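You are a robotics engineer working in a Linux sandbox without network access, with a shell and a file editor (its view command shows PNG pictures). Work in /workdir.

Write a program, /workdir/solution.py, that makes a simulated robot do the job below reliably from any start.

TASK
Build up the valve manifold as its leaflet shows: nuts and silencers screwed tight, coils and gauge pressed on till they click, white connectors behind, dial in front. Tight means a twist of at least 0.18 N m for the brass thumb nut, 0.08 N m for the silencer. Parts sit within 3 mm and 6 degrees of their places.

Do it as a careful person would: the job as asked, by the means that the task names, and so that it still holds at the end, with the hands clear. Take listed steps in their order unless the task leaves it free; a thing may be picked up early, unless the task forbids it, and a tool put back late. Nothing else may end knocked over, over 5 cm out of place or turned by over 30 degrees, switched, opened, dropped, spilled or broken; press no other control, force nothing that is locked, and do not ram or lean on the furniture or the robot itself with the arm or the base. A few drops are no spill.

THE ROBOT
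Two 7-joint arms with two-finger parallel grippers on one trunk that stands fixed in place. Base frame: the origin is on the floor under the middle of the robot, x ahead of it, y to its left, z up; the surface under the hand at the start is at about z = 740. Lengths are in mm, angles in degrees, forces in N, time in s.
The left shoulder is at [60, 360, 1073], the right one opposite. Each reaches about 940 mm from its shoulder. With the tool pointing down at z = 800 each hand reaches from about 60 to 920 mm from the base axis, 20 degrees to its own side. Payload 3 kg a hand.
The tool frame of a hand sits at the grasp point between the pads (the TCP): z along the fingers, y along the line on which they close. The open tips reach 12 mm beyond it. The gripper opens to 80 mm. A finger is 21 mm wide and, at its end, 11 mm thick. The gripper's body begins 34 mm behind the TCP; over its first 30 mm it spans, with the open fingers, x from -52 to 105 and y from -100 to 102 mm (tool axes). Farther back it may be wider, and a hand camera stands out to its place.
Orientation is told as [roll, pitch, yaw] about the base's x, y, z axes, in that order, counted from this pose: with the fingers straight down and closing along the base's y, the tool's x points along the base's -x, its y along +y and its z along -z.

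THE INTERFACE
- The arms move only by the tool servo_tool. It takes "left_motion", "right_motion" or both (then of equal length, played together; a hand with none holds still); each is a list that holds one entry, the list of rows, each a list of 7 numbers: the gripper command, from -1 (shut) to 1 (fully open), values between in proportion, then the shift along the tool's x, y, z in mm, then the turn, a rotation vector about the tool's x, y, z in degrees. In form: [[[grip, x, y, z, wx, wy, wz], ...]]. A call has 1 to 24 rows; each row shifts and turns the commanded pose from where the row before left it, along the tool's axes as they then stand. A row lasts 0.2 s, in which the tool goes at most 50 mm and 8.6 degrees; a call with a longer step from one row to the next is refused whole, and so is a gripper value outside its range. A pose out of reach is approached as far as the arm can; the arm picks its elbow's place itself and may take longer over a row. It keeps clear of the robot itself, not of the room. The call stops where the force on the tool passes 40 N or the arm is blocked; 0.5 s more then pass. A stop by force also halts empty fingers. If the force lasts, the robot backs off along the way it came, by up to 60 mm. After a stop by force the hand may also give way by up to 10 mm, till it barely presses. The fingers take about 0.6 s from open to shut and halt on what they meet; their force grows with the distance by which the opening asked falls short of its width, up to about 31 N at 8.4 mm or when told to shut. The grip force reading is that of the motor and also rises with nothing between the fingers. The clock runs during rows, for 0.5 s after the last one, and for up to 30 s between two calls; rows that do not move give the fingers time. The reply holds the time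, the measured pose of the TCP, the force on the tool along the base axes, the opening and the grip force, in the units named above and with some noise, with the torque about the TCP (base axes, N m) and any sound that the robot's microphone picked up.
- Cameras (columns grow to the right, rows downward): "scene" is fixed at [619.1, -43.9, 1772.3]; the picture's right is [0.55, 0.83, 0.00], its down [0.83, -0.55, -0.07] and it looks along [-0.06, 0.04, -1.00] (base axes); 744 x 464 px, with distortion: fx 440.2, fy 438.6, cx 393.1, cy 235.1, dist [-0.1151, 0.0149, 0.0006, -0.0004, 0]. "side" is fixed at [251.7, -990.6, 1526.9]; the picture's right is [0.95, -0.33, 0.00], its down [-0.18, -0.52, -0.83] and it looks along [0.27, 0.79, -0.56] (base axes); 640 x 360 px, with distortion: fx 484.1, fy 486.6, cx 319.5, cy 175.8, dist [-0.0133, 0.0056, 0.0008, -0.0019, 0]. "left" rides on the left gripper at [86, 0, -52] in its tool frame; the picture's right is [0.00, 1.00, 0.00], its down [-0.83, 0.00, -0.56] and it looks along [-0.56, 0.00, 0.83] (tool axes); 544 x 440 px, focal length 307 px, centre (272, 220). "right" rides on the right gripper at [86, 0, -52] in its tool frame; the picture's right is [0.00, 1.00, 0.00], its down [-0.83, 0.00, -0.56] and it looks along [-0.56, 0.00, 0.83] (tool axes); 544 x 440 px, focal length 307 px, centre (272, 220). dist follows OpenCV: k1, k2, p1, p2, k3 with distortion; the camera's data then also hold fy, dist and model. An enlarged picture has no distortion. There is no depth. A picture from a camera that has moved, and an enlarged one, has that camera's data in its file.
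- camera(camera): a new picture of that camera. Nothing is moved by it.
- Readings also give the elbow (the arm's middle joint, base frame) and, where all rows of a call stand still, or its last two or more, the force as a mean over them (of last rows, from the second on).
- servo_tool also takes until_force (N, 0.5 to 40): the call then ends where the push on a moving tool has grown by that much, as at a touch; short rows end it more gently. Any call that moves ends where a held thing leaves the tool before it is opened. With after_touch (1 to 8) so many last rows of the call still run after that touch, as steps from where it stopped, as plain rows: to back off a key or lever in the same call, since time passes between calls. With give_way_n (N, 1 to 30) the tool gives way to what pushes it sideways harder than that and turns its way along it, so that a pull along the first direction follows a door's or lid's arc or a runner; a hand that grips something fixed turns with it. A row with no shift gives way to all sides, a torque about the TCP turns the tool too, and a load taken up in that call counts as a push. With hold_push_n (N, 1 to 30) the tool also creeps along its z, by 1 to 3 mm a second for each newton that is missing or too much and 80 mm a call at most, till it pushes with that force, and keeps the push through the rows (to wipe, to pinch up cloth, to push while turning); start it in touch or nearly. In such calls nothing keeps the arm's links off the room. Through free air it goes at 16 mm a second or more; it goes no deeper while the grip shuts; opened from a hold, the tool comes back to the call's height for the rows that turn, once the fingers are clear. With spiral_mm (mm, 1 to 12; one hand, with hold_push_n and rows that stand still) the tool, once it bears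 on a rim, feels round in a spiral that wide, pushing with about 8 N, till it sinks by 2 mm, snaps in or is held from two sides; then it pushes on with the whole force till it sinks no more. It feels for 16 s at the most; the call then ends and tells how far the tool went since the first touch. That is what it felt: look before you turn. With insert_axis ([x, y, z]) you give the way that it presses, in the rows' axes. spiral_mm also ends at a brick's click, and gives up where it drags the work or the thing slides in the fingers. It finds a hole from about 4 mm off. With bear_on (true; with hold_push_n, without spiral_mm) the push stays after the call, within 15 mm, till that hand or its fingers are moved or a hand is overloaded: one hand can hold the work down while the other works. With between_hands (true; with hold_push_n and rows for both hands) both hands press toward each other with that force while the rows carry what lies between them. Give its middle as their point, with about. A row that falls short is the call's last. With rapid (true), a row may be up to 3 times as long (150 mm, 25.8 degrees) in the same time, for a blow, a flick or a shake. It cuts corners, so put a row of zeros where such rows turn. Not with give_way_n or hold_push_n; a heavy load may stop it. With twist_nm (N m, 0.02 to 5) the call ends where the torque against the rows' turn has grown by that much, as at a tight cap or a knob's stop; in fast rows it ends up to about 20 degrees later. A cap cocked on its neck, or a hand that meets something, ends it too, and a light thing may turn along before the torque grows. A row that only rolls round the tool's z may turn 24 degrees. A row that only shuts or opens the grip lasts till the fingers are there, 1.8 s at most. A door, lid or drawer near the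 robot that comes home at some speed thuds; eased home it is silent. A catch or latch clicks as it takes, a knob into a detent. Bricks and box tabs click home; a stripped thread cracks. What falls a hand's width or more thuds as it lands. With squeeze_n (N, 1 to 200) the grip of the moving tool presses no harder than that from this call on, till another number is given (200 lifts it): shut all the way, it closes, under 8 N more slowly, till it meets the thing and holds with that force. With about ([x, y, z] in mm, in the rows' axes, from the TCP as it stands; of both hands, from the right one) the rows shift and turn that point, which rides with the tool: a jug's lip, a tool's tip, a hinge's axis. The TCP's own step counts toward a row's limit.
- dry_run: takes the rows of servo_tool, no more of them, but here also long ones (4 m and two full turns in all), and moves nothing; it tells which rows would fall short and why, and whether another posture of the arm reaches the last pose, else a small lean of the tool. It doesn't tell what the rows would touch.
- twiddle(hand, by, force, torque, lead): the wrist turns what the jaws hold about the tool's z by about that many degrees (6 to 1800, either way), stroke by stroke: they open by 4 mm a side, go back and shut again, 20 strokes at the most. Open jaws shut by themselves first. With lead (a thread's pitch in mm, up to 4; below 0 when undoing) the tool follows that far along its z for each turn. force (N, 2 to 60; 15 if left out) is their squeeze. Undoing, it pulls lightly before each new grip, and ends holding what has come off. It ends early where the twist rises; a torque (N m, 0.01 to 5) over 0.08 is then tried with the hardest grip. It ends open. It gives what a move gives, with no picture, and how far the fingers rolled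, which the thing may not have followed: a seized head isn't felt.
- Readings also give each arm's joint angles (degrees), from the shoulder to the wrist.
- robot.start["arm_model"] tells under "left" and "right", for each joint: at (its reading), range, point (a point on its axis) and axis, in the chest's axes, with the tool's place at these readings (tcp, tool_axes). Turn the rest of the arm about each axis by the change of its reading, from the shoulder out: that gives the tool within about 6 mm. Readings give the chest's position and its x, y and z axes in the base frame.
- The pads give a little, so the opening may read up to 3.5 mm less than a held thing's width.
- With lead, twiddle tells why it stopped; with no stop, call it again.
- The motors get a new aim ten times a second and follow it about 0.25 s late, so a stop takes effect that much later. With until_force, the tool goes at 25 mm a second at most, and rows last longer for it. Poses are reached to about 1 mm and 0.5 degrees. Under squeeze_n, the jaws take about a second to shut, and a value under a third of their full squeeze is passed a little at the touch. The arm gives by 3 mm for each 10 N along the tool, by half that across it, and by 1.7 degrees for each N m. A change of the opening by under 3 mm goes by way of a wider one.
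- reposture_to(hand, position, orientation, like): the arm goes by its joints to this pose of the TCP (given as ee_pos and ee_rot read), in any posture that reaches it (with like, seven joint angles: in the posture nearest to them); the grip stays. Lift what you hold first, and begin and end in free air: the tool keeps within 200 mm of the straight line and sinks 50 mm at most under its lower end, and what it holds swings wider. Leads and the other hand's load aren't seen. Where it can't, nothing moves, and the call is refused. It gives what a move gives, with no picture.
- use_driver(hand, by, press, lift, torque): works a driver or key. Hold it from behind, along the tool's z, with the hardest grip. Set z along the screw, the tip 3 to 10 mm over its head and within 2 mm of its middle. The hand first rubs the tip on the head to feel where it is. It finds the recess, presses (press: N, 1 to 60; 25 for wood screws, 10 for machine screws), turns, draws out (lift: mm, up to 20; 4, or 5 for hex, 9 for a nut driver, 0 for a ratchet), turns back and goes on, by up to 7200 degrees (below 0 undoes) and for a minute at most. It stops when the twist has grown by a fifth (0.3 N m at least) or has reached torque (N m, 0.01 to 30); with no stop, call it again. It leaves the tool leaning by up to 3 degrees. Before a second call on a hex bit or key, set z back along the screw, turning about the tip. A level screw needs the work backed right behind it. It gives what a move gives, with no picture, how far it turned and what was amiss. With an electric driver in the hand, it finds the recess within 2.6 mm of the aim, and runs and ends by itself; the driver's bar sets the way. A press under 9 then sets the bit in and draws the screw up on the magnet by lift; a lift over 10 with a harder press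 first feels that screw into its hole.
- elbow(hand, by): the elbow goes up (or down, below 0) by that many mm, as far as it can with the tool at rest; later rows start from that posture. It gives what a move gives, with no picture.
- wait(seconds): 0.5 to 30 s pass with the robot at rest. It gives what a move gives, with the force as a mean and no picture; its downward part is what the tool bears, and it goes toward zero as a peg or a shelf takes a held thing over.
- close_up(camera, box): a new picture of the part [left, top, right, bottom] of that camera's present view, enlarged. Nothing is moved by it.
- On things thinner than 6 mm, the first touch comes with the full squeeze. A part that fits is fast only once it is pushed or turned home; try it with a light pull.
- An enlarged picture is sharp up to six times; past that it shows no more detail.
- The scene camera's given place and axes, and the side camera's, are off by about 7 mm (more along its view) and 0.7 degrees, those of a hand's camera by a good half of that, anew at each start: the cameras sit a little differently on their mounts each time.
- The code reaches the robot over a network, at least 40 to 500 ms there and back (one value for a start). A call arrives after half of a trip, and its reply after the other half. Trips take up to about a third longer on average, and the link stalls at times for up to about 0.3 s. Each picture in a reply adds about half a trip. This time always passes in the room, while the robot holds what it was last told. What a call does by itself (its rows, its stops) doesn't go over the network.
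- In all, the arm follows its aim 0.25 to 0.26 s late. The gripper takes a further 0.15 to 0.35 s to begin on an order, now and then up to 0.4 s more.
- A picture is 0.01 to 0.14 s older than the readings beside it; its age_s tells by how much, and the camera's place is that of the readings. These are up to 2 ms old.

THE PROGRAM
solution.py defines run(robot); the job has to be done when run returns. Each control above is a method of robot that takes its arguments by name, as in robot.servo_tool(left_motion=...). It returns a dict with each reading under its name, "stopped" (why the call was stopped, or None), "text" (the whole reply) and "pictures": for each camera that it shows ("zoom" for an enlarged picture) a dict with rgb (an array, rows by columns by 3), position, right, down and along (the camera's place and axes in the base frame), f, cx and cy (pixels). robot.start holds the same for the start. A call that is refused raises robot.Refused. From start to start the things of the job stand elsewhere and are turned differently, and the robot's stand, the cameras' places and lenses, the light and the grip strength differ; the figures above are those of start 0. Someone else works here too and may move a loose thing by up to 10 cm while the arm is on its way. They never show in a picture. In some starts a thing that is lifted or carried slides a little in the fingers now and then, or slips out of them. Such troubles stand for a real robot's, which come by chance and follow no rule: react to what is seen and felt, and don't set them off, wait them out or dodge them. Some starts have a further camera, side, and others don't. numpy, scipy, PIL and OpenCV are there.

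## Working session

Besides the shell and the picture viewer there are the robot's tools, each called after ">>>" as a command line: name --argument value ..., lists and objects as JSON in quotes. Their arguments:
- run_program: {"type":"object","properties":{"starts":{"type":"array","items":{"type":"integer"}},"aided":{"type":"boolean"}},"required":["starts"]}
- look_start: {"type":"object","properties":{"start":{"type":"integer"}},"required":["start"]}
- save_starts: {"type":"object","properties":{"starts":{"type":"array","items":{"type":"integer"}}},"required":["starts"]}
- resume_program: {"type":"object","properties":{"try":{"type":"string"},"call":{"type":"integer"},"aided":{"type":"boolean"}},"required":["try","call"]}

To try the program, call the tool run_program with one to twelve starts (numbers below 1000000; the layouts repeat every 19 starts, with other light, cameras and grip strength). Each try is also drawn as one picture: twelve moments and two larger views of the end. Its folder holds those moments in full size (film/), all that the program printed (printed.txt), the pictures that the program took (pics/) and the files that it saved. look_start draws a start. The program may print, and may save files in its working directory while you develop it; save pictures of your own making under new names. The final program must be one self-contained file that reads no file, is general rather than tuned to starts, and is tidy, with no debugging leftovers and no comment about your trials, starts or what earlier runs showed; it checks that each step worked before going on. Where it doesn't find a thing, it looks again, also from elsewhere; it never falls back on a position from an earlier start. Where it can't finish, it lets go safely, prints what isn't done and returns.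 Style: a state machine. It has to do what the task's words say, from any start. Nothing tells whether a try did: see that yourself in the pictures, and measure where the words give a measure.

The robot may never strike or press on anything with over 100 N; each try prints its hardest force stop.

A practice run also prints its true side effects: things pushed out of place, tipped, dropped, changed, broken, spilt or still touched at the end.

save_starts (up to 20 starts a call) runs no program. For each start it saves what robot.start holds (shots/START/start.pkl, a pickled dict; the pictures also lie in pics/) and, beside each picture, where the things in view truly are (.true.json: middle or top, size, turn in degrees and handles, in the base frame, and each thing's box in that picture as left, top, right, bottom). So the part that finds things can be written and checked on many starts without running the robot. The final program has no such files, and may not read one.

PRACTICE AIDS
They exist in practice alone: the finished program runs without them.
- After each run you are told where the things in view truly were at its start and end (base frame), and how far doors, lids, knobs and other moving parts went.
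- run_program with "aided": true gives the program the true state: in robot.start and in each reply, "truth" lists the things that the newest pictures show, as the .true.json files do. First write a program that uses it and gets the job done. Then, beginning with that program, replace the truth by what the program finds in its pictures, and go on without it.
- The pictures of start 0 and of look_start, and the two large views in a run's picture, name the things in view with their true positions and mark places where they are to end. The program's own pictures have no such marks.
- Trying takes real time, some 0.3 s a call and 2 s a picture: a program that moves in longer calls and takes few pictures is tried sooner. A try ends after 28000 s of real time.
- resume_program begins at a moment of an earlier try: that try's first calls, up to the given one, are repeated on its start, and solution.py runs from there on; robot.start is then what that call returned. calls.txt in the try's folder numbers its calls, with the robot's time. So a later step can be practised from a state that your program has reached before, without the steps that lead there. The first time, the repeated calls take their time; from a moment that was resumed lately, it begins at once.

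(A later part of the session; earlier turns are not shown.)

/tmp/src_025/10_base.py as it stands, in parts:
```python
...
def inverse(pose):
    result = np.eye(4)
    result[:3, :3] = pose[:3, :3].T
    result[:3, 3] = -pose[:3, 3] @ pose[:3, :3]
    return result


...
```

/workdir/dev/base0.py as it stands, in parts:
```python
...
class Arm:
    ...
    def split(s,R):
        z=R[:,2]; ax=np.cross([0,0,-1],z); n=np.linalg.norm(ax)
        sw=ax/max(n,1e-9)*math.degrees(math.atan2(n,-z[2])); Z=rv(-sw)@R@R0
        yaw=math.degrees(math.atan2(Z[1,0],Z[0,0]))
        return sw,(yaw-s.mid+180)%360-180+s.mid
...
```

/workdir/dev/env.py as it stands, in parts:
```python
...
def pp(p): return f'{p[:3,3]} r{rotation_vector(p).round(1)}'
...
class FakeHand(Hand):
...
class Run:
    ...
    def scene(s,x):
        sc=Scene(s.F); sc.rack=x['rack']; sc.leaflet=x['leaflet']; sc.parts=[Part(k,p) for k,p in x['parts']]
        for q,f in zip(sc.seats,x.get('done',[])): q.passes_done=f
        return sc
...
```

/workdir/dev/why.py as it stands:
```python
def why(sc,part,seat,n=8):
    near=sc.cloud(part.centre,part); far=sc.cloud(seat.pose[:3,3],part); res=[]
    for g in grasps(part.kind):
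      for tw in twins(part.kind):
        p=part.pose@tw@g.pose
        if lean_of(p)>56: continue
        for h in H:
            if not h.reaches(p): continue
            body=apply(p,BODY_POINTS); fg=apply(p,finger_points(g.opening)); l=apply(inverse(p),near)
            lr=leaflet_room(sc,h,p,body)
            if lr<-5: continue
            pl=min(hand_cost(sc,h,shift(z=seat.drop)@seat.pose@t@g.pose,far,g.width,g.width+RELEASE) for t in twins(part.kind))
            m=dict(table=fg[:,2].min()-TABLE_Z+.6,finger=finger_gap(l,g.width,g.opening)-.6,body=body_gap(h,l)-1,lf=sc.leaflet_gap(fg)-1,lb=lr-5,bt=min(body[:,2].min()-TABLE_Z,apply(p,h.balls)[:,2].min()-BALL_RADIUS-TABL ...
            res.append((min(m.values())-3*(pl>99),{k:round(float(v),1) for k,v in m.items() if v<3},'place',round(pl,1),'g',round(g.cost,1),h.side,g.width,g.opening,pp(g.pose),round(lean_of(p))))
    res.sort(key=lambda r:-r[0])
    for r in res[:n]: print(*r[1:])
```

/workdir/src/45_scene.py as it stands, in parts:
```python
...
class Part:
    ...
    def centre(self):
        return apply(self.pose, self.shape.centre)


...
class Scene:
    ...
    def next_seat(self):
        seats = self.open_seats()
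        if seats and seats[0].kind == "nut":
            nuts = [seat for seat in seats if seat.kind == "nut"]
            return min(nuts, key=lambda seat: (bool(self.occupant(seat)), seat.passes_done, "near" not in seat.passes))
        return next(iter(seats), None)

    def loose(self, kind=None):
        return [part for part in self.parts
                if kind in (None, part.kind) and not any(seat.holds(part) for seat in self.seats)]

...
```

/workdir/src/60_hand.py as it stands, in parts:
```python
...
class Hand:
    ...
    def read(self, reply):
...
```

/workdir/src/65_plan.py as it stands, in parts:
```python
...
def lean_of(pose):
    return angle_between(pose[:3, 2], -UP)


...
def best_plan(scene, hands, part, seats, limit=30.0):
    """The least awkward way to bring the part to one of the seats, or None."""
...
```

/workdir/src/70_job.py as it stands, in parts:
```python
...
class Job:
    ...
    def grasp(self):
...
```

View /tmp/a.png

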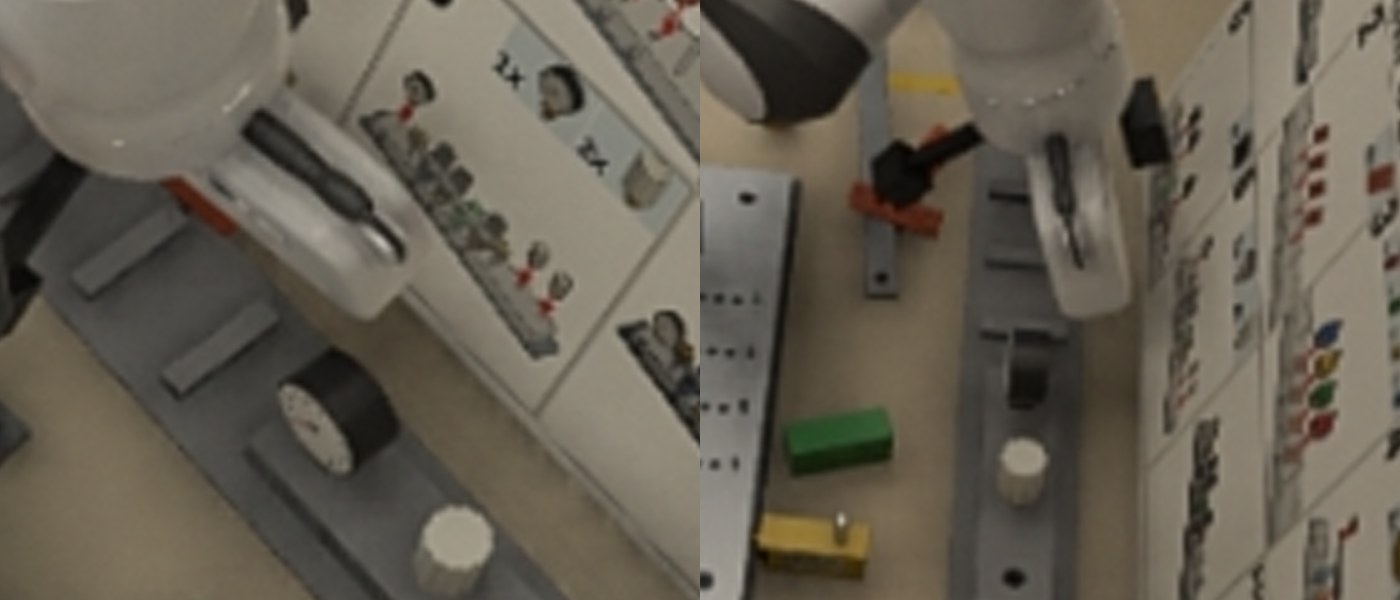

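```bash
cd /workdir; grep -n -B6 -A4 '40 N\|passed' runs/027_start14/log.txt | cut -c1-170 | head -30; cat > /tmp/c3.py <<'E'
exec(open('/workdir/dev/env.py').read()); exec(open('/workdir/dev/why.py').read())
H=[FakeHand('right'),FakeHand('left')]
for name,t in [x.split('@') for x in sys.argv[1:]]:
    R=Run(name); s=[s for s in R.snaps if s['tag']=='reviewed' and s['t']<=float(t)][-1]; sc=R.scene(s); seat=sc.next_seat()
    g=max(sc.loose('gasket'),key=lambda p:p.centre[0]); print(name,pp(inverse(sc.manifold)@g.pose))
    for without in (None,'gauge'):
        sc.parts=[p for p in sc.parts if p.kind!=without]; t0=time.time()
        p=best_plan(sc,H,g,[seat]); print('  without',without,p and (round(p.cost,1),p.grasp.width,p.grasp.opening,p.hand.side,round(lean_of(p.pick)),round(lean_of(p.target@p.grasp.pose))),round(time.time()-t0))
        if without: why(sc,g,seat,3)
E
export OMP_NUM_THREADS=1; python /tmp/c3.py 027_start5@900 027_start12@714 > /tmp/o1 & python /tmp/c3.py 027_start14@530 027_start18@445 > /tmp/o2; wait; cat /tmp/o1 /tmp/o2
```

```text
30- 150.4     joints [[-9, 58, 36, 64, -33, 67, -64], [1, -22, -7, 153, -4, 49, -3]]
31- 150.4 approach
32- 185.2     SUBJ gasket  [ -7.35 265.   -32.03] r[-0.  -0.  99.7] d [ 0.1   0.33 -0.03] 0.0 a 0.73 v [22, 23]
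33- 185.2    0 gasket left cost 2.1 w 20 30 G [-0.  0. 12.] r[  0. 180.   0.] lean 0 0  out  cpu 3.6
34- 185.2 grasp
35- 204.3     feel 3 False miss [-0.42 -0.09  0.84] F [1.8 1.  2.2] w 29.8
36: 205.9       stop left stopped in row 1 (left hand): the force on the tool passed its limit a [ 0.5 -0.2  0.4]
37- 205.9     grip 0 {'squeeze_n': 5} -> 22.3 0.3 [ 0.5 -0.2  0.4]
38- 207.8     grip 0 {'squeeze_n': 200} -> 19.0 37.1 [-0.2  0.9 -0.1]
39- 207.8 carry
40- 219.7 line_up
027_start5 [207.5  129.81 -28.27] r[11.1  9.7 98.1]
  without None None 5
  without gauge None 4
{'finger': 1.3} place inf g 5.0 right 56 60 [-0.   -1.44 15.91] r[-105.7  105.7   35.9] 25
{'finger': 1.3} place inf g 5.0 left 56 60 [-0.   -1.44 15.91] r[-105.7  105.7   35.9] 25
{'table': 1.7, 'finger': 1.3} place inf g 3.7 left 56 60 [-0.   -0.29 14.41] r[-105.7  105.7   35.9] 25
027_start12 [188.83 108.25 -28.21] r[10.1 11.5 83.1]
  without None None 4
  without gauge (np.float64(10.2), 56, 66, 'right', 31, 45) 5
{'finger': 1.6} place 4.3 g 5.0 right 56 60 [-0.   -4.91 15.91] r[-100.8 -100.8  -41.8] 31
{'table': 2.5, 'finger': 1.6} place 4.4 g 3.7 right 56 60 [-0.   -3.41 14.41] r[-100.8 -100.8  -41.8] 31
{'finger': 1.4} place 4.3 g 4.0 right 56 66 [-0.   -4.91 15.91] r[-100.8 -100.8  -41.8] 31
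027_start14 [189.35 108.12 -21.19] r[16.4 -4.8 31.4]
  without None None 5
  without gauge None 4
{'finger': 2.4, 'lb': -5.1, 'bt': -7.4} place inf g 4.4 left 56 66 [ -0.   -14.91  12.44] r[-95.8  95.8  47.3] 39
{'finger': 2.6, 'lb': -5.1, 'bt': -7.4} place inf g 5.4 left 56 60 [ -0.   -14.91  12.44] r[-95.8  95.8  47.3] 39
{'finger': 2.4, 'lb': -5.1, 'bt': -7.4} place inf g 4.4 left 56 66 [ 0.   14.91 12.44] r[ 95.8  95.8 -47.3] 39
027_start18 [202.03  98.76 -20.09] r[-0.1  0.1 92.7]
  without None None 5
  without gauge (np.float64(1.3), 56, 66, 'left', 8, 7) 1
{} place 0.3 g 4.3 left 56 66 [ 0.    9.12 13.27] r[123.4 123.4  -8.1] 8
{} place 0.3 g 5.3 left 56 60 [ 0.    9.12 13.27] r[123.4 123.4  -8.1] 8
{} place 0.3 g 3.4 left 56 66 [ 0.    6.62 13.27] r[123.4 123.4  -8.1] 8
```

```bash
cd /workdir; ls; wc -l src/*.py; cat dev/build.sh; cat src/10_base.py src/20_shapes.py
```

```text
__pycache__
dev
pics
runs
shots
solution.py
src
start0
truth.py
   104 src/10_base.py
   205 src/20_shapes.py
    83 src/30_view.py
    35 src/32_colour.py
    88 src/35_calib.py
   209 src/40_fit.py
   165 src/45_scene.py
   209 src/50_find.py
   229 src/60_hand.py
   393 src/65_plan.py
   436 src/70_job.py
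  2156 total
#!/bin/sh
cd /workdir; cat src/*.py dev/hook.py "$@" > solution.py; python -m py_compile solution.py && python -m pyflakes solution.py 2>/dev/null | head
"""Builds up the valve manifold as its leaflet shows.

Lengths are in mm, angles in degrees, forces in N. A pose is a 4 x 4 matrix in the
base frame unless its name says otherwise.
"""
import collections
import dataclasses
import functools
import itertools
import math
import re

import cv2
import numpy as np
from scipy.optimize import least_squares
from scipy.spatial.transform import Rotation


class Trouble(Exception):
    """A step did not go as planned."""


# ---------------------------------------------------------------- poses

def vec(*values):
    return np.array(values, float)


def unit(v):
    return v / np.maximum(np.linalg.norm(v, axis=-1, keepdims=True), 1e-9)


def shift(x=0.0, y=0.0, z=0.0):
    pose = np.eye(4)
    pose[:3, 3] = x, y, z
    return pose


def turn(x=0.0, y=0.0, z=0.0):
    """The pose of a rotation vector."""
    pose = np.eye(4)
    pose[:3, :3] = cv2.Rodrigues(np.radians(vec(x, y, z)))[0]
    return pose


def inverse(pose):
    result = np.eye(4)
    result[:3, :3] = pose[:3, :3].T
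    result[:3, 3] = -pose[:3, 3] @ pose[:3, :3]
    return result


def apply(pose, points):
    return np.asarray(points, float) @ pose[:3, :3].T + pose[:3, 3]


def rotation_vector(pose):
    return np.degrees(Rotation.from_matrix(pose[:3, :3]).as_rotvec())


def placed(pose, position):
    """The same orientation at another position."""
    result = pose.copy()
    result[:3, 3] = position
    return result


def blend(start, end, share):
    """The pose that share of the way from one pose to another."""
    change = inverse(start) @ end
    return start @ shift(*share * change[:3, 3]) @ turn(*share * rotation_vector(change))


def swing(start, end):
    """The shortest rotation vector that takes one direction into another."""
    axis = np.cross(start, end)
    return unit(axis) * math.degrees(math.atan2(np.linalg.norm(axis), np.dot(start, end)))


def angle_between(a, b):
    return math.degrees(math.acos(np.clip(unit(a) @ unit(b), -1, 1)))


def heading(direction):
    return math.degrees(math.atan2(direction[1], direction[0]))


def distance(a, b):
    return float(np.linalg.norm(a[:3, 3] - b[:3, 3]))


def twist(a, b):
    return float(np.linalg.norm(rotation_vector(inverse(a) @ b)))


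UP = vec(0, 0, 1)
DOWN = turn(y=180)


def tool_down(yaw=0.0, pitch=0.0):
    """A hand pointing down; a positive pitch makes its camera look down more steeply."""
    return turn(z=yaw) @ turn(y=pitch) @ DOWN


# ---------------------------------------------------------------- shapes

def spread(start, end, spacing):
    """Points on the lines from start to end."""
    count = math.ceil(np.linalg.norm(end - start, axis=-1).max() / spacing) + 1
    return np.linspace(start, end, count).reshape(-1, 3)


class Solid:
    """A convex prism: an outline drawn up from one height to another in its own frame."""

    def __init__(self, outline, low, high, colour, frame=None):
        frame = np.eye(4) if frame is None else frame
        outline = np.array(outline, float)
        sides = np.roll(outline, -1, axis=0) - outline
        walls = unit(np.stack([sides[:, 1], -sides[:, 0], np.zeros(len(sides))], axis=1))
        self.colour, self.is_round = colour, len(outline) > 8
        self.bottom, self.top = (apply(frame, np.c_[outline, np.full(len(outline), z)]) for z in (low, high))
        self.corners = np.concatenate([self.bottom, self.top])
        self.normals = np.concatenate([walls, [-UP, UP]]) @ frame[:3, :3].T
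        self.offsets = (self.corners @ self.normals.T).max(axis=0)
        self.centre = self.corners.mean(axis=0)
        self.radius = np.linalg.norm(self.corners - self.centre, axis=1).max()

    def edges(self):
        """Start, end, the normals of both faces, and whether the faces blend."""
        count = len(self.bottom)
        for k in range(count):
            following = (k + 1) % count
            yield self.bottom[k], self.bottom[following], self.normals[k], self.normals[-2], False
            yield self.top[k], self.top[following], self.normals[k], self.normals[-1], False
            yield self.bottom[k], self.top[k], self.normals[k], self.normals[k - 1], self.is_round

    def gap(self, points):
        """Roughly the distance of points from the solid, negative inside it."""
        return (points @ self.normals.T - self.offsets).max(axis=-1)

    def hides(self, points, eye, grow):
        """Whether the solid, grown by that much, stands between the points and the eye."""
        ahead = points @ self.normals.T - self.offsets - grow
        rate = (eye - points) @ self.normals.T
        crossing = -ahead / np.where(abs(rate) < 1e-9, 1e-9, rate)
        enter = np.where(rate < 0, crossing, 0).max(axis=1)
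        leave = np.where(rate >= 0, crossing, 1).min(axis=1)
        return np.maximum(enter, 0) < np.minimum(leave, 1)

    def rims(self, spacing):
        """Points along the lower and the upper outline."""
        return [np.concatenate([spread(a, b, spacing) for a, b in zip(ring, np.roll(ring, -1, axis=0))])
                for ring in (self.bottom, self.top)]

    def skin(self, spacing):
        """Points that cover the solid's surface."""
        rims = self.rims(spacing)
        points = np.concatenate([spread(*rims, spacing)] + [spread(rim, rim * 0 + rim.mean(0), spacing) for rim in rims])
        cells = np.round(points / (0.75 * spacing)).astype(int)
        return np.concatenate([points[np.unique(cells, axis=0, return_index=True)[1]], self.corners])

    def patches(self, spacing):
        """Points on the faces, and for each its normal times the area that it stands for."""
        stride = max(1, len(self.bottom) // 8)
        low, high = self.bottom[::stride], self.top[::stride]
        quads = [(low[k - 1], low[k], high[k], high[k - 1]) for k in range(len(low))]
        for ring in (low[::-1], high):
            middle = ring.mean(axis=0)
            quads += [ring] if len(ring) == 4 else [(middle, ring[k - 1], ring[k], middle) for k in range(len(ring))]
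        points, areas = [], []
        for a, b, c, d in quads:
            counts = [max(1, round(np.linalg.norm(side) / spacing)) for side in (b - a, c - b)]
            for u, v in itertools.product(*((np.arange(count) + 0.5) / count for count in counts)):
                along, across = (1 - v) * (b - a) + v * (c - d), (1 - u) * (d - a) + u * (c - b)
                points.append(a + u * (b - a) + v * across)
                areas.append(np.cross(along, across) / np.prod(counts))
        return np.array(points), np.array(areas)


def box(xs, ys, zs, colour=None):
    return Solid([(xs[0], ys[0]), (xs[1], ys[0]), (xs[1], ys[1]), (xs[0], ys[1])], *zs, colour)


def rod(radius, zs, colour=None, frame=None, sides=24):
    angles = (np.arange(sides) + 0.5) * 2 * math.pi / sides
    return Solid(radius * np.c_[np.cos(angles), np.sin(angles)], *zs, colour, frame)


class Shape:
    """Solids with round marks on their faces, and points along their edges and on their faces.

    rests are the shape's own directions that can point up when it lies on the table;
    blanks are solids within which its faces have no certain colour.
    """

    def __init__(self, solids, rings=(), rests=((0, 0, 1),), blanks=(), spacing=2.0, bevel=0.35, roughness=0.35):
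        self.solids, self.rests, self.roughness = solids, unit(np.array(rests, float)), roughness
        self.colour = solids[0].colour
        self.least_agreement = 0.22 if self.colour in ("steel", "white") else 0.3
        self.corners = np.concatenate([solid.corners for solid in solids])
        self.centre = (self.corners.min(axis=0) + self.corners.max(axis=0)) / 2
        self.radius = np.linalg.norm(self.corners - self.centre, axis=1).max()
        self.main_axis = 2 if solids[0].is_round else int(np.ptp(self.corners, axis=0).argmax())
        self.skin = np.concatenate([solid.skin(1.5 * spacing) for solid in solids])
        self.hull = np.concatenate([points for solid in solids
                                    for points in [solid.skin(2.5 * spacing)] + solid.rims(4 if solid.is_round else 1.2)])
        marks = []
        for solid in solids:
            for start, end, first, second, blends in solid.edges():
                count = max(1, round(np.linalg.norm(end - start) / spacing))
                outward = unit(first + second)
                for share in (np.arange(count) + 0.5) / count:
                    point = start + share * (end - start) - (0 if blends else bevel) * outward
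                    marks.append((point, unit(end - start), first, second, outward, blends, False, solid.colour))
        for frame, radius in rings:
            for angle in np.arange(0, 360, 30 if radius < 10 else 10):
                rim = frame @ turn(z=angle) @ shift(radius)
                marks.append((rim[:3, 3], rim[:3, 1], rim[:3, 2], rim[:3, 2], -rim[:3, 0], False, True, self.colour))
        (self.points, self.tangents, self.first, self.second,
         self.outward, self.blends, self.is_ring, self.colours) = map(np.array, zip(*marks))
        self.patches, patch = [], max(4.5, math.sqrt(np.linalg.norm(solids[0].patches(100)[1], axis=1).sum() / 110))
        for solid in solids:
            points, areas = solid.patches(patch)
            bare = self.gap(points + 0.3 * unit(areas)) > 0
            for frame, radius in rings:
                local = apply(inverse(frame), points)
                bare &= (abs(local[:, 2]) > 0.1) | (np.hypot(local[:, 0], local[:, 1]) > radius)
            for blank in blanks:
                bare &= blank.gap(points) > 0
            if bare.any():
                self.patches.append((solid.colour, points[bare], areas[bare]))

    def gap(self, points):
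        return np.min([solid.gap(points) for solid in self.solids], axis=0)

    def resting(self, orientation, place):
        """The pose in which the shape touches the table with its centre over that place."""
        corners = apply(placed(orientation, 0), self.corners - self.centre)
        return placed(orientation, (place[0], place[1], TABLE_Z - corners[:, 2].min())) @ shift(*-self.centre)


def bores(radius, places, low, high):
    """Both mouths of upright holes through a part."""
    return [(frame, radius) for x, y in places for frame in (shift(x, y, high), shift(x, y, low) @ DOWN)]


def valve_shape(colour):
    return Shape([box((-28, 28), (-10, 10), (0, 24), colour), rod(4, (24, 42), "steel", shift(ARMATURE_X), 12),
                  box((-28.35, -23), (-10.35, 10.35), (8.2, 23.7), "black")],
                 rests=[(0, 0, 1), (0, 1, 0), (0, -1, 0), (1, 0, 0), (-1, 0, 0), (0.45, 0, -1)],
                 blanks=[box((-18, 18), (-11, 11), (8, 23)), rod(8, (23, 43), frame=shift(ARMATURE_X))])


TABLE_Z = 740.0
MANIFOLD_HEIGHT = 32.0
ARMATURE_X = 14.0
STUD_X, STUD_Y = -16.0, 86.0
STATIONS = (54.0, 18.0, -18.0, -54.0)
PORTS = np.array([(x, y, 0) for y in STATIONS for x in (-10, 0, 10)], float)
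PINS = np.array([(x, y, 0) for y in STATIONS for x in (-21, 21)], float)
SOCKETS = np.array([(8, 127, 0), (12, -124, 0), (12, -170, 0)], float)

RACK_HOLES = np.array([(0, 60, 0), (0, 0, 0), (0, -52, 0)], float)

MANIFOLD = Shape(
    [box((-32, 32), (-192, 147), (-26, 0), "steel"), box((-36, 36), (-210, 165), (-32, -26), "black")]
    + [rod(3, (0, 45), "steel", shift(STUD_X, y), 8) for y in (-STUD_Y, STUD_Y)]
    + [rod(2, (0, 9), "steel", shift(*pin), 6) for pin in PINS]
    + [rod(6, (32, 46), "steel", shift(0, y, -15) @ turn(y=-90), 8) for y in STATIONS + (127,)], spacing=3)
RACK = Shape(
    [box((-20, 20), (-70, 80), (-17, 0), "steel"), box((-34, 34), (-70, 280), (-20, -17), "steel")]
    + [box((-24, 24), (y - 5, y + 5), (-17, -11), "steel") for y in (115, 165, 215, 265)], spacing=4)
LEAFLET = Shape([box((0, 60), (-275, 240), (0, 340), "white")], spacing=30)
LEAFLET_LEAN = 18.0

SHAPES = {
    "gasket": Shape([box((-28, 28), (-10, 10), (0, 2), "orange")],
                    bores(2.75, [(x, 0) for x in (-21, -10, 0, 10, 21)], 0, 2), bevel=0.15),
    "blue valve": valve_shape("blue"),
    "yellow valve": valve_shape("yellow"),
    "red valve": valve_shape("red"),
    "block": Shape([box((-28, 28), (-10, 10), (0, 24), "green")], [(shift(x) @ DOWN, 2.75) for x in (-21, 21)],
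                   rests=[(0, 0, 1), (0, 1, 0), (1, 0, 0), (0, 0, -1)]),
    "bar": Shape([box((-9, 9), (-97, 97), (0, 8), "steel")], bores(3.75, [(0, -STUD_Y), (0, STUD_Y)], 0, 8),
                 rests=[(0, 0, 1), (1, 0, 0)], spacing=3.5),
    "nut": Shape([rod(13, (5.3, 15), "brass"), rod(8, (0, 5.3), "brass", sides=12)], bores(3.4, [(0, 0)], 0, 15),
                 rests=[(0, 0, 1), (0, 0, -1), (1, 0, 0)], bevel=0.2, roughness=0.45),
    "coil": Shape([box((-11, 11), (-11, 11), (0, 24), "black"), box((11, 18.7), (-8, 8), (4, 20), "white")],
                  bores(4.5, [(0, 0)], 0, 24), rests=[(0, 0, 1), (0, 1, 0), (1, 0, 0), (-1, 0, 0)],
                  spacing=1.5, bevel=0.45),
    "silencer": Shape([rod(10.9, (6, 34), "white"), rod(8.4, (0, 6), "brass", sides=12),
                       rod(4.7, (-8, 0), "brass", sides=12)], rests=[(1, 0, 0), (0, 0, -1)], roughness=0.7),
    "gauge": Shape([rod(20, (-10, 10), "black", shift(z=30.3) @ turn(y=90), 32),
                    box((-7, 7), (-7, 7), (0, 11), "brass"), rod(4, (-12, 0), "steel", sides=12)],
                   [(shift(-10, 0, 30.3) @ turn(y=-90), 18.1)],
                   rests=[(1, 0, 0), (-1, 0, 0), (0, 1, 0.38), (0, -1, 0.38)]),
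}
HALF_TURNS = [np.eye(4), turn(z=180)]
ALL_TURNS = [turn(z=angle) for angle in range(0, 360, 15)]


def twins(kind):
    """The turns about its own z that leave a part as it was."""
    if kind in ("nut", "silencer"):
        return ALL_TURNS
    return HALF_TURNS if kind in ("gasket", "block", "bar") else HALF_TURNS[:1]
```

```bash
cd /workdir; cat src/70_job.py | sed -n 1,520p
```

```text
# ---------------------------------------------------------------- the job

MOST_SETBACKS = 12
CLICK_FORCE, FULL_SQUEEZE = 24.0, 200
# Yaw, pitch, distance and sideways offset of the pictures of the ports, for the left hand.
PORT_LOOKS = [(0, 25, 190, 85), (0, 10, 190, -85), (0, 20, 150, 0), (15, -15, 140, 0), (-90, 10, 160, 0), (-150, 0, 160, 0)]
# Place over the manifold and pitch of the pictures of the whole bench, for the left hand.
BENCH_LOOKS = [(0, 80, 10), (100, 80, 0), (110, 240, 0), (0, 240, 10)]
# The width across a screwed part, the height over its seat at which the TCP turns it, and the squeeze to tighten it.
TurningHold = collections.namedtuple("TurningHold", "width height squeeze")
TURNING_HOLDS = {"nut": TurningHold(25.4, 20.5, FULL_SQUEEZE), "silencer": TurningHold(21.8, 37.0, 26)}
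# In N m: by how much a twist must pass the tight one to count, and how much of such excess ends the tightening.
TWIST_MARGIN, ENOUGH_EXCESS = 0.04, 0.25
THREAD_PITCH, NEAR_GAP, LEVEL_SLACK = 1.0, 1.0, 100.0


class Job:
    """A state machine: each state is a method that does one step, checks it and returns the next state."""

    def __init__(self, robot):
        self.robot = robot
        self.hands = [Hand(robot, side) for side in ("right", "left")]
        self.hand = self.hands[0]
        self.scene, self.is_calibrated = Scene(shift(630, 0, TABLE_Z + MANIFOLD_HEIGHT)), False
        self.seat = self.part = self.plan = self.held = self.focus = self.stroke_ends = None
        self.surveys = self.attempts = self.turning_left = self.strain = 0
        self.setbacks, self.dead_ends = collections.Counter(), collections.Counter()

    def run(self):
        state = self.locate
        while state:
            try:
                state = state()
            except (Trouble, self.robot.Refused) as trouble:
                print(f"{state.__name__}: {trouble}")
                state = None if state == self.finish else self.recover

    # ------------------------------------------------------------ moves that several states share

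    def go(self, hand, goal, grip=None):
        """Takes a hand over the parts to a raised pose, with the other one out of its way."""
        other = self.hands[hand is self.hands[0]]
        if distance(other.aim, other.park) > 10:
            self.travel(other, other.park, grip)
        if hand.is_wound_up() and not len(hand.load):
            self.travel(hand, hand.park, grip)
            hand.reposture()
        self.travel(hand, goal, grip)

    def travel(self, hand, goal, grip):
        self.hand = hand
        self.back_off()
        hand.grip = hand.grip if grip is None else grip
        hand.move(*route(self.scene, hand, goal), step=25 if len(hand.load) else 40)

    def back_off(self):
        """Takes the hand up from among the parts: an empty one first along its fingers."""
        hand = self.hand
        if distance(hand.raised(hand.aim), hand.aim) > 6:
            hand.feel(shift(z=25) @ hand.aim if len(hand.load) else hand.aim @ shift(z=-BACK), 12, 5)
            hand.move(hand.raised(hand.aim), step=20)

    def come_down(self, hand, pose, opening):
        """Brings the fingers along their z to just before a pose among the parts."""
        back, near = pose @ shift(z=-BACK), pose @ shift(z=-7)
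        self.go(hand, hand.raised(back), opening)
        if not hand.can_follow([back, pose]):
            raise Trouble(f"the {hand.side} hand can't take that pose")
        hand.move(back, step=15)
        hand.settle(back)
        if hand.feel(near, 4, 5):
            raise Trouble("the fingers met something on their way down")
        hand.settle(near)

    def observe(self, hand, pose, comes_first):
        """Corrects the scene from two pictures of the part: from the given pose and from another side."""
        part = self.part
        self.focus = part.centre
        aside = viewpoint(self.scene, hand, apply(part.pose, part.shape.skin[::7]), self.scene.things(part), [pose], 200)
        views = []
        for place in (pose, aside) if comes_first else (aside, pose):
            self.go(hand, place, WIDE_OPEN)
            views.append(hand.look(part.centre, 2 * part.shape.radius + 60))
        review(self.scene, views, part)
        if part not in self.scene.parts:
            raise Trouble(f"the {part.kind} is not where it was expected")

    def count_setback(self):
        """Tells whether there have been too many of them over the present seat."""
        self.setbacks[self.seat] += 1
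        return self.setbacks[self.seat] > MOST_SETBACKS

    # ------------------------------------------------------------ finding things

    def locate(self):
        for aside, hand in itertools.product((0, 220), self.hands):
            middle = vec(630, aside * hand.outward, TABLE_Z + MANIFOLD_HEIGHT)
            self.go(hand, hand.facing(middle, 330, tool_down(0, 12)))
            score, manifold = match_manifold(hand.look(), shift(*middle), (130, 200), np.arange(-20, 20.1, 1.5))
            if score > 7:
                self.scene = Scene(placed(manifold, (*manifold[:2, 3], middle[2])))
                return self.calibrate
        raise Trouble("the manifold is not in sight")

    def calibrate(self):
        """Measures the manifold, and on its ports how the hands' cameras are mounted."""
        manifold, sightings = self.scene.manifold, []
        for hand in self.hands:
            middle, known = manifold[:3, 3], len(sightings)
            for yaw, pitch, away, aside in PORT_LOOKS:
                pose = hand.raised(hand.facing(middle + (0, aside * hand.outward, 0), away, tool_down(yaw * hand.outward, pitch)))
                if hand.reaches(pose):
                    self.go(hand, pose)
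                    view = hand.look(middle, 150)
                    ports = port_pixels(view, match_manifold(view, manifold, (20, 20), np.arange(-3, 3.1))[1])
                    sightings += [(view, ports)] * (len(ports) >= 6)
            if len(sightings) < known + 3:
                raise Trouble("the manifold's ports don't show")
            manifold, misfit = adjust(sightings, manifold)
            if misfit > 0.4:
                raise Trouble("the pictures of the manifold disagree")
        self.scene, self.is_calibrated = Scene(manifold), True
        return self.survey

    def survey(self):
        """Looks over the whole bench; each later time from other places."""
        scene, views = self.scene, []
        for hand in sorted(self.hands, key=lambda hand: hand is not self.hand):
            for x, y, pitch in BENCH_LOOKS:
                change = RANDOM.uniform(-1, 1, 3) * (40, 50, 45) * (self.surveys > 0)
                place = apply(scene.manifold, (x + change[0], y * hand.outward + change[1], 218))
                pose = placed(tool_down(change[2], pitch), place)
                while not is_clear(scene, hand, pose, 20) and pose[0, 3] > 400:
                    pose = shift(-10) @ pose
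                self.go(hand, pose, WIDE_OPEN)
                views.append(hand.look())
            hand.lens.gain = colour_gain(views[-len(BENCH_LOOKS)], scene.manifold)
        leaflet = find_leaflet(scene.manifold, views)
        scene.leaflet = scene.leaflet if leaflet is None else leaflet
        take_stock(scene, views, True)
        self.surveys += 1
        if self.surveys > 1 or scene.rack is None:
            return self.choose
        self.focus = apply(scene.rack, (-20, -50, 0))
        return self.search

    def search(self):
        """Looks from three sides at a crowded place, or one where something went amiss."""
        focus, self.focus = vec(*self.focus[:2], TABLE_Z + 10), None
        hand = min(self.hands, key=lambda hand: np.linalg.norm(hand.shoulder - focus) - 80 * (hand is self.hand))
        around = focus + plane_grid(*[np.arange(-90, 91, 30)] * 2).reshape(-1, 3)
        views = []
        for _ in range(3):
            self.go(hand, viewpoint(self.scene, hand, around, (), [view.tool for view in views], 240), WIDE_OPEN)
            views.append(hand.look())
        take_stock(self.scene, views, False)
        return self.choose

    # ------------------------------------------------------------ moving a part

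    def choose(self):
        """Picks the leaflet's first open step, and the way to go about it."""
        scene, self.plan = self.scene, None
        self.seat = scene.next_seat()
        if self.seat is None:
            return self.inspect
        if self.count_setback():
            return self.finish
        self.part = scene.occupant(self.seat)
        if self.part:
            return self.start_screwing if self.seat.torque else self.press
        if self.seat.kind == "coil":
            armatures = [apply(part.pose, (ARMATURE_X, 0, 24)) for part in scene.parts if part.kind.endswith("valve")]
            self.seat.pose[:2, 3] = min(armatures, key=lambda point: np.linalg.norm(point - self.seat.pose[:3, 3]))[:2]
        parts = scene.loose(self.seat.kind)
        if not parts:
            return self.survey
        scene.leeway = min(1.5 * (self.dead_ends[self.seat] // 2), 4.5)
        self.plan = next_plan(scene, self.hands, self.seat)
        if self.plan is None:
            self.dead_ends[self.seat] += 1
            self.focus = parts[self.setbacks[self.seat] % len(parts)].centre
            return self.search if self.dead_ends[self.seat] % 2 else self.survey
        return self.approach

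    def approach(self):
        """Measures the part from close by, and fits the grasp to that."""
        hand, self.part, known = self.plan.hand, self.plan.part, len(self.scene.parts)
        self.observe(hand, hand.raised(self.plan.pick @ shift(z=-BACK)), False)
        if len(self.scene.parts) < known and self.setbacks[self.seat] < 2:
            return self.search
        if isinstance(self.plan, Slide):
            self.plan = best_slide(self.scene, [hand], self.part, ways=[self.plan.way])
            return self.slide if self.plan else self.choose
        self.plan = best_plan(self.scene, [hand], self.part, [self.plan.seat], self.plan.cost + 4)
        return self.grasp if self.plan else self.choose

    def slide(self):
        """Draws a part along the table with the shut fingertips."""
        plan, hand = self.plan, self.plan.hand
        self.come_down(hand, plan.pick, 0)
        if not hand.feel(shift(z=-6) @ plan.pick, 4, 1.5):
            raise Trouble(f"the fingertips missed the {plan.part.kind}")
        hand.play(hand.rows([shift(z=-1.6) @ hand.aim]))
        hand.feel(shift(*plan.way * fingertip_travel(plan.part)) @ hand.aim, 10, 3)
        self.focus = plan.part.centre + plan.way / 2
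        plan.part.pose = shift(*(hand.pose - plan.pick)[:2, 3] / fingertip_travel(plan.part)) @ plan.part.pose
        return self.search

    def grasp(self):
        plan, hand = self.plan, self.plan.hand
        self.come_down(hand, plan.pick, plan.grasp.opening)
        hand.feel(plan.pick @ shift(z=0.8), 3, 1.5)
        if apply(inverse(plan.pick), hand.pose[:3, 3])[2] < -2.5:
            raise Trouble(f"the fingers did not get round the {plan.part.kind}")
        for squeeze in (5, FULL_SQUEEZE):
            hand.set_grip(0, squeeze_n=squeeze)
        if not hand.holds(plan.grasp.width):
            raise Trouble(f"the fingers missed the {plan.part.kind}")
        miss = inverse(hand.pose) @ plan.pick
        self.held = shift(miss[0, 3], 0, miss[2, 3]) @ turn(y=rotation_vector(miss)[1]) @ inverse(plan.grasp.pose)
        self.scene.parts.remove(plan.part)
        return self.carry

    def carry(self):
        plan, hand = self.plan, self.plan.hand
        hand.load, self.attempts = apply(self.held, plan.part.shape.corners), 0
        for step in (plan.way_out + UP, 12 * UP):
            if hand.feel(shift(*step) @ hand.aim, 10, 3):
                self.held = None
                raise Trouble(f"the {plan.part.kind} did not come along")
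        self.go(hand, hand.raised(plan.target @ inverse(self.held)))
        return self.let_go if plan.seat.is_spare else self.line_up

    def line_up(self):
        """Brings the part over its seat, and sees there how it sits in the fingers."""
        plan, hand, shape = self.plan, self.plan.hand, self.plan.part.shape
        self.attempts += 1
        above = shift(z=plan.seat.entry + 8) @ plan.target @ inverse(self.held)
        if hand.feel(above, 4, 5):
            hand.feel(shift(z=12) @ hand.aim, 8, 4)
        if not hand.holds(plan.grasp.width):
            raise Trouble(f"the {plan.part.kind} slipped")
        view = hand.look(apply(hand.pose @ self.held, shape.centre), 2 * shape.radius + 30)
        seen = fit_held(shape, view.tool @ self.held, view, plan.grasp.contact)
        if seen.agreement < 0.6 * shape.least_agreement or self.attempts > 3:
            raise Trouble(f"the {plan.part.kind} can't be lined up")
        self.held = inverse(view.tool) @ seen.pose
        goal = shift(z=plan.seat.drop + 2.5) @ plan.target @ inverse(self.held)
        cloud = self.scene.cloud(plan.target[:3, 3])
        if twist(goal, above) > 5 and hand_cost(self.scene, hand, goal, cloud, plan.grasp.width, plan.grasp.width) == math.inf:
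            raise Trouble(f"the {plan.part.kind} has turned too far in the fingers")
        return self.insert

    def insert(self):
        """Lowers the part by feel; where it rests on a rim, rubs it round in growing circles."""
        plan, hand, seat = self.plan, self.plan.hand, self.plan.seat
        goal = plan.target @ inverse(self.held)
        entry = shift(z=seat.entry) @ goal
        hand.sounds, seat.passes_done = "", 0
        hand.feel(entry, 4, 4)
        hand.settle(entry)
        for radius in (0, 1.0, 1.6, 2.3, 3.0):
            if radius:
                hand.rub([apply(turn(z=angle), (radius, 0, 0)) for angle in range(0, 361, 30)] + [(0, 0)] * 2, 3)
            hand.feel(shift(z=-1.5) @ goal, 4, 1.5)
            if seat.height(hand.pose @ self.held) < seat.caught:
                break
        else:
            return self.line_up
        if "press" in seat.passes:
            if not self.has_clicked():
                hand.feel(shift(z=-18) @ hand.aim, CLICK_FORCE, 1)
            seat.passes_done = int(self.has_clicked())
        return self.release

    def release(self):
        plan, hand = self.plan, self.plan.hand
        plan.part.pose = plan.target
        if plan.seat.torque:
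            plan.part.pose = shift(z=plan.seat.drop) @ plan.target
        hand.play(hand.rows([shift(z=0.6) @ hand.aim]))
        hand.set_grip(plan.grasp.width + RELEASE)
        hand.load, self.held = NO_LOAD, None
        self.scene.parts.append(plan.part)
        return self.check

    def check(self):
        """Sees where the part has come to rest."""
        self.back_off()
        self.observe(self.hand, self.hand.aim, True)
        if self.seat.passes_done and self.seat.height(self.part.pose) > 2.2:
            self.seat.passes_done -= 1
        return self.choose

    # ------------------------------------------------------------ fastening

    def has_clicked(self):
        return bool(re.search("snap|click", self.hand.sounds))

    def press(self):
        """Presses a part home with the shut fingertips; one that takes the hardest push in silence was home before."""
        top = apply(self.part.pose, self.part.shape.corners)[:, 2].max()
        position = vec(*self.part.pose[:2, 3], top + TIP)
        hand, first, last = free_yaws(self.scene, self.hands, self.part, shift(z=-3)[:3, 3] + position, 0, 0)
        pose = placed(tool_down(np.clip(0, last, first)), position)
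        self.come_down(hand, pose, 0)
        hand.sounds = ""
        is_pressed = hand.feel(shift(z=-30) @ pose, 35, 1)
        self.seat.passes_done = int(self.has_clicked() or is_pressed)
        return self.check

    def start_screwing(self):
        width, height, _ = TURNING_HOLDS[self.seat.kind]
        position = apply(self.seat.pose, (0, 0, height))
        hand, *yaws = free_yaws(self.scene, self.hands, self.part, position, width, width + 6)
        last_height = NEAR_GAP if self.seat.passes_left[0] == "near" else -1.5
        self.turning_left = 360 * (self.seat.height(self.part.pose) - last_height) / THREAD_PITCH
        self.stroke_ends, self.strain, hand.sounds = yaws, 0, ""
        pose = placed(tool_down(yaws[0]), position)
        self.come_down(hand, pose, width + 6)
        if hand.feel(pose, 4, 2):
            raise Trouble(f"the fingers did not get round the {self.seat.kind}")
        return self.stroke

    def unwind(self):
        """Opens the fingers and rolls them back to the start of a stroke; returns the stroke's angle."""
        hand, hold = self.hand, TURNING_HOLDS[self.seat.kind]
        first, last = self.stroke_ends
        hand.set_grip(hold.width + 6)
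        hand.roll(hand.lean_and_roll(hand.pose)[1] - first)
        hand.settle(placed(tool_down(first), apply(self.seat.pose, (0, 0, hold.height))))
        return first - last

    def take_hold(self, squeeze):
        self.hand.set_grip(0, squeeze_n=squeeze)
        if not self.hand.holds(TURNING_HOLDS[self.seat.kind].width):
            raise Trouble(f"the fingers missed the {self.seat.kind}")

    def stroke(self):
        """Runs the part down its thread with a light grip, till it meets what it clamps."""
        if self.turning_left > 0:
            sweep = min(self.unwind(), self.turning_left)
            self.take_hold(12)
            if not self.hand.roll(sweep, twist_nm=0.08):
                self.turning_left -= sweep
                return self.stroke
        return {"near": self.end_pass, "level": self.slacken, "tighten": self.tighten}[self.seat.passes_left[0]]

    def slacken(self):
        """Turns a nut back a little, so that the other one can pull the bar level."""
        angle = min(self.unwind(), LEVEL_SLACK)
        self.hand.roll(angle)
        self.take_hold(FULL_SQUEEZE)
        self.hand.roll(-angle)
        return self.end_pass

    def tighten(self):
        """Turns on in small steps with a firm grip, till the twists felt are well over what counts as tight."""
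        hand, seat = self.hand, self.seat
        sweep, idle = self.unwind(), hand.mean_torque()
        self.take_hold(TURNING_HOLDS[seat.kind].squeeze)
        step = fine = 16 * seat.torque
        while sweep > step:
            hand.roll(step)
            if "crack" in hand.sounds:
                self.setbacks[seat] = MOST_SETBACKS
                raise Trouble(f"the thread of the {seat.kind} cracked")
            torque = hand.torque - idle
            self.strain += max(torque - seat.torque - TWIST_MARGIN, 0)
            if self.strain > ENOUGH_EXCESS:
                return self.end_pass
            sweep, self.turning_left = sweep - step, self.turning_left - step
            step = fine if torque > 0.6 * seat.torque else 3 * fine
        if self.turning_left < -400:
            raise Trouble(f"the {seat.kind} does not come tight")
        return self.stroke

    def end_pass(self):
        self.hand.set_grip(self.hand.opening + 6)
        self.part.pose = self.seat.pose.copy()
        self.seat.passes_done += 1
        return self.check

    # ------------------------------------------------------------ setbacks and the end

    def recover(self):
        """Decides what to do after a step that failed."""
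        if self.plan:
            self.scene.shunned.append(self.plan.pick)
        is_loaded, self.held = self.held is not None and self.hand.opening > 1, None
        if self.count_setback() and self.setbacks[self.seat] > MOST_SETBACKS + 3:
            return self.finish
        return self.put_back if is_loaded else self.let_go

    def put_back(self):
        self.go(self.hand, self.hand.raised(shift(z=30) @ self.plan.pick))
        return self.let_go

    def let_go(self):
        """Lowers what the hand may hold till it rests, opens the fingers and withdraws."""
        hand = self.hand
        if len(hand.load):
            self.focus = hand.pose[:3, 3]
            if hand.opening > 1:
                hand.feel(shift(z=TABLE_Z - hand.outline(hand.aim)[:, 2].min() - 3) @ hand.aim, 3, 3)
        if hand.grip == 0:
            hand.set_grip(hand.opening + 5)
        hand.load, self.held = NO_LOAD, None
        self.back_off()
        if not self.is_calibrated:
            return self.locate
        return self.survey if self.focus is None else self.search

    def inspect(self):
        """Looks the finished work over once more."""
        for y in (100, 0, -130):
            points = apply(self.scene.manifold, plane_grid([-20, 20], [y - 50, y, y + 50], 30).reshape(-1, 3))
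            views = []
            for _ in range(2):
                self.go(self.hand, viewpoint(self.scene, self.hand, points, (), [view.tool for view in views], 200))
                views.append(self.hand.look())
            review(self.scene, views)
        return self.choose if self.scene.open_seats() else self.finish

    def finish(self):
        for seat in self.scene.open_seats():
            place = apply(inverse(self.scene.manifold), seat.pose[:3, 3]).round()
            print(f"not done: the {seat.kind} at {place} on the manifold")
        if not self.scene.open_seats():
            print("the manifold is built up")
        self.go(self.hand, self.hand.park, WIDE_OPEN)


def run(robot):
    Job(robot).run()
```

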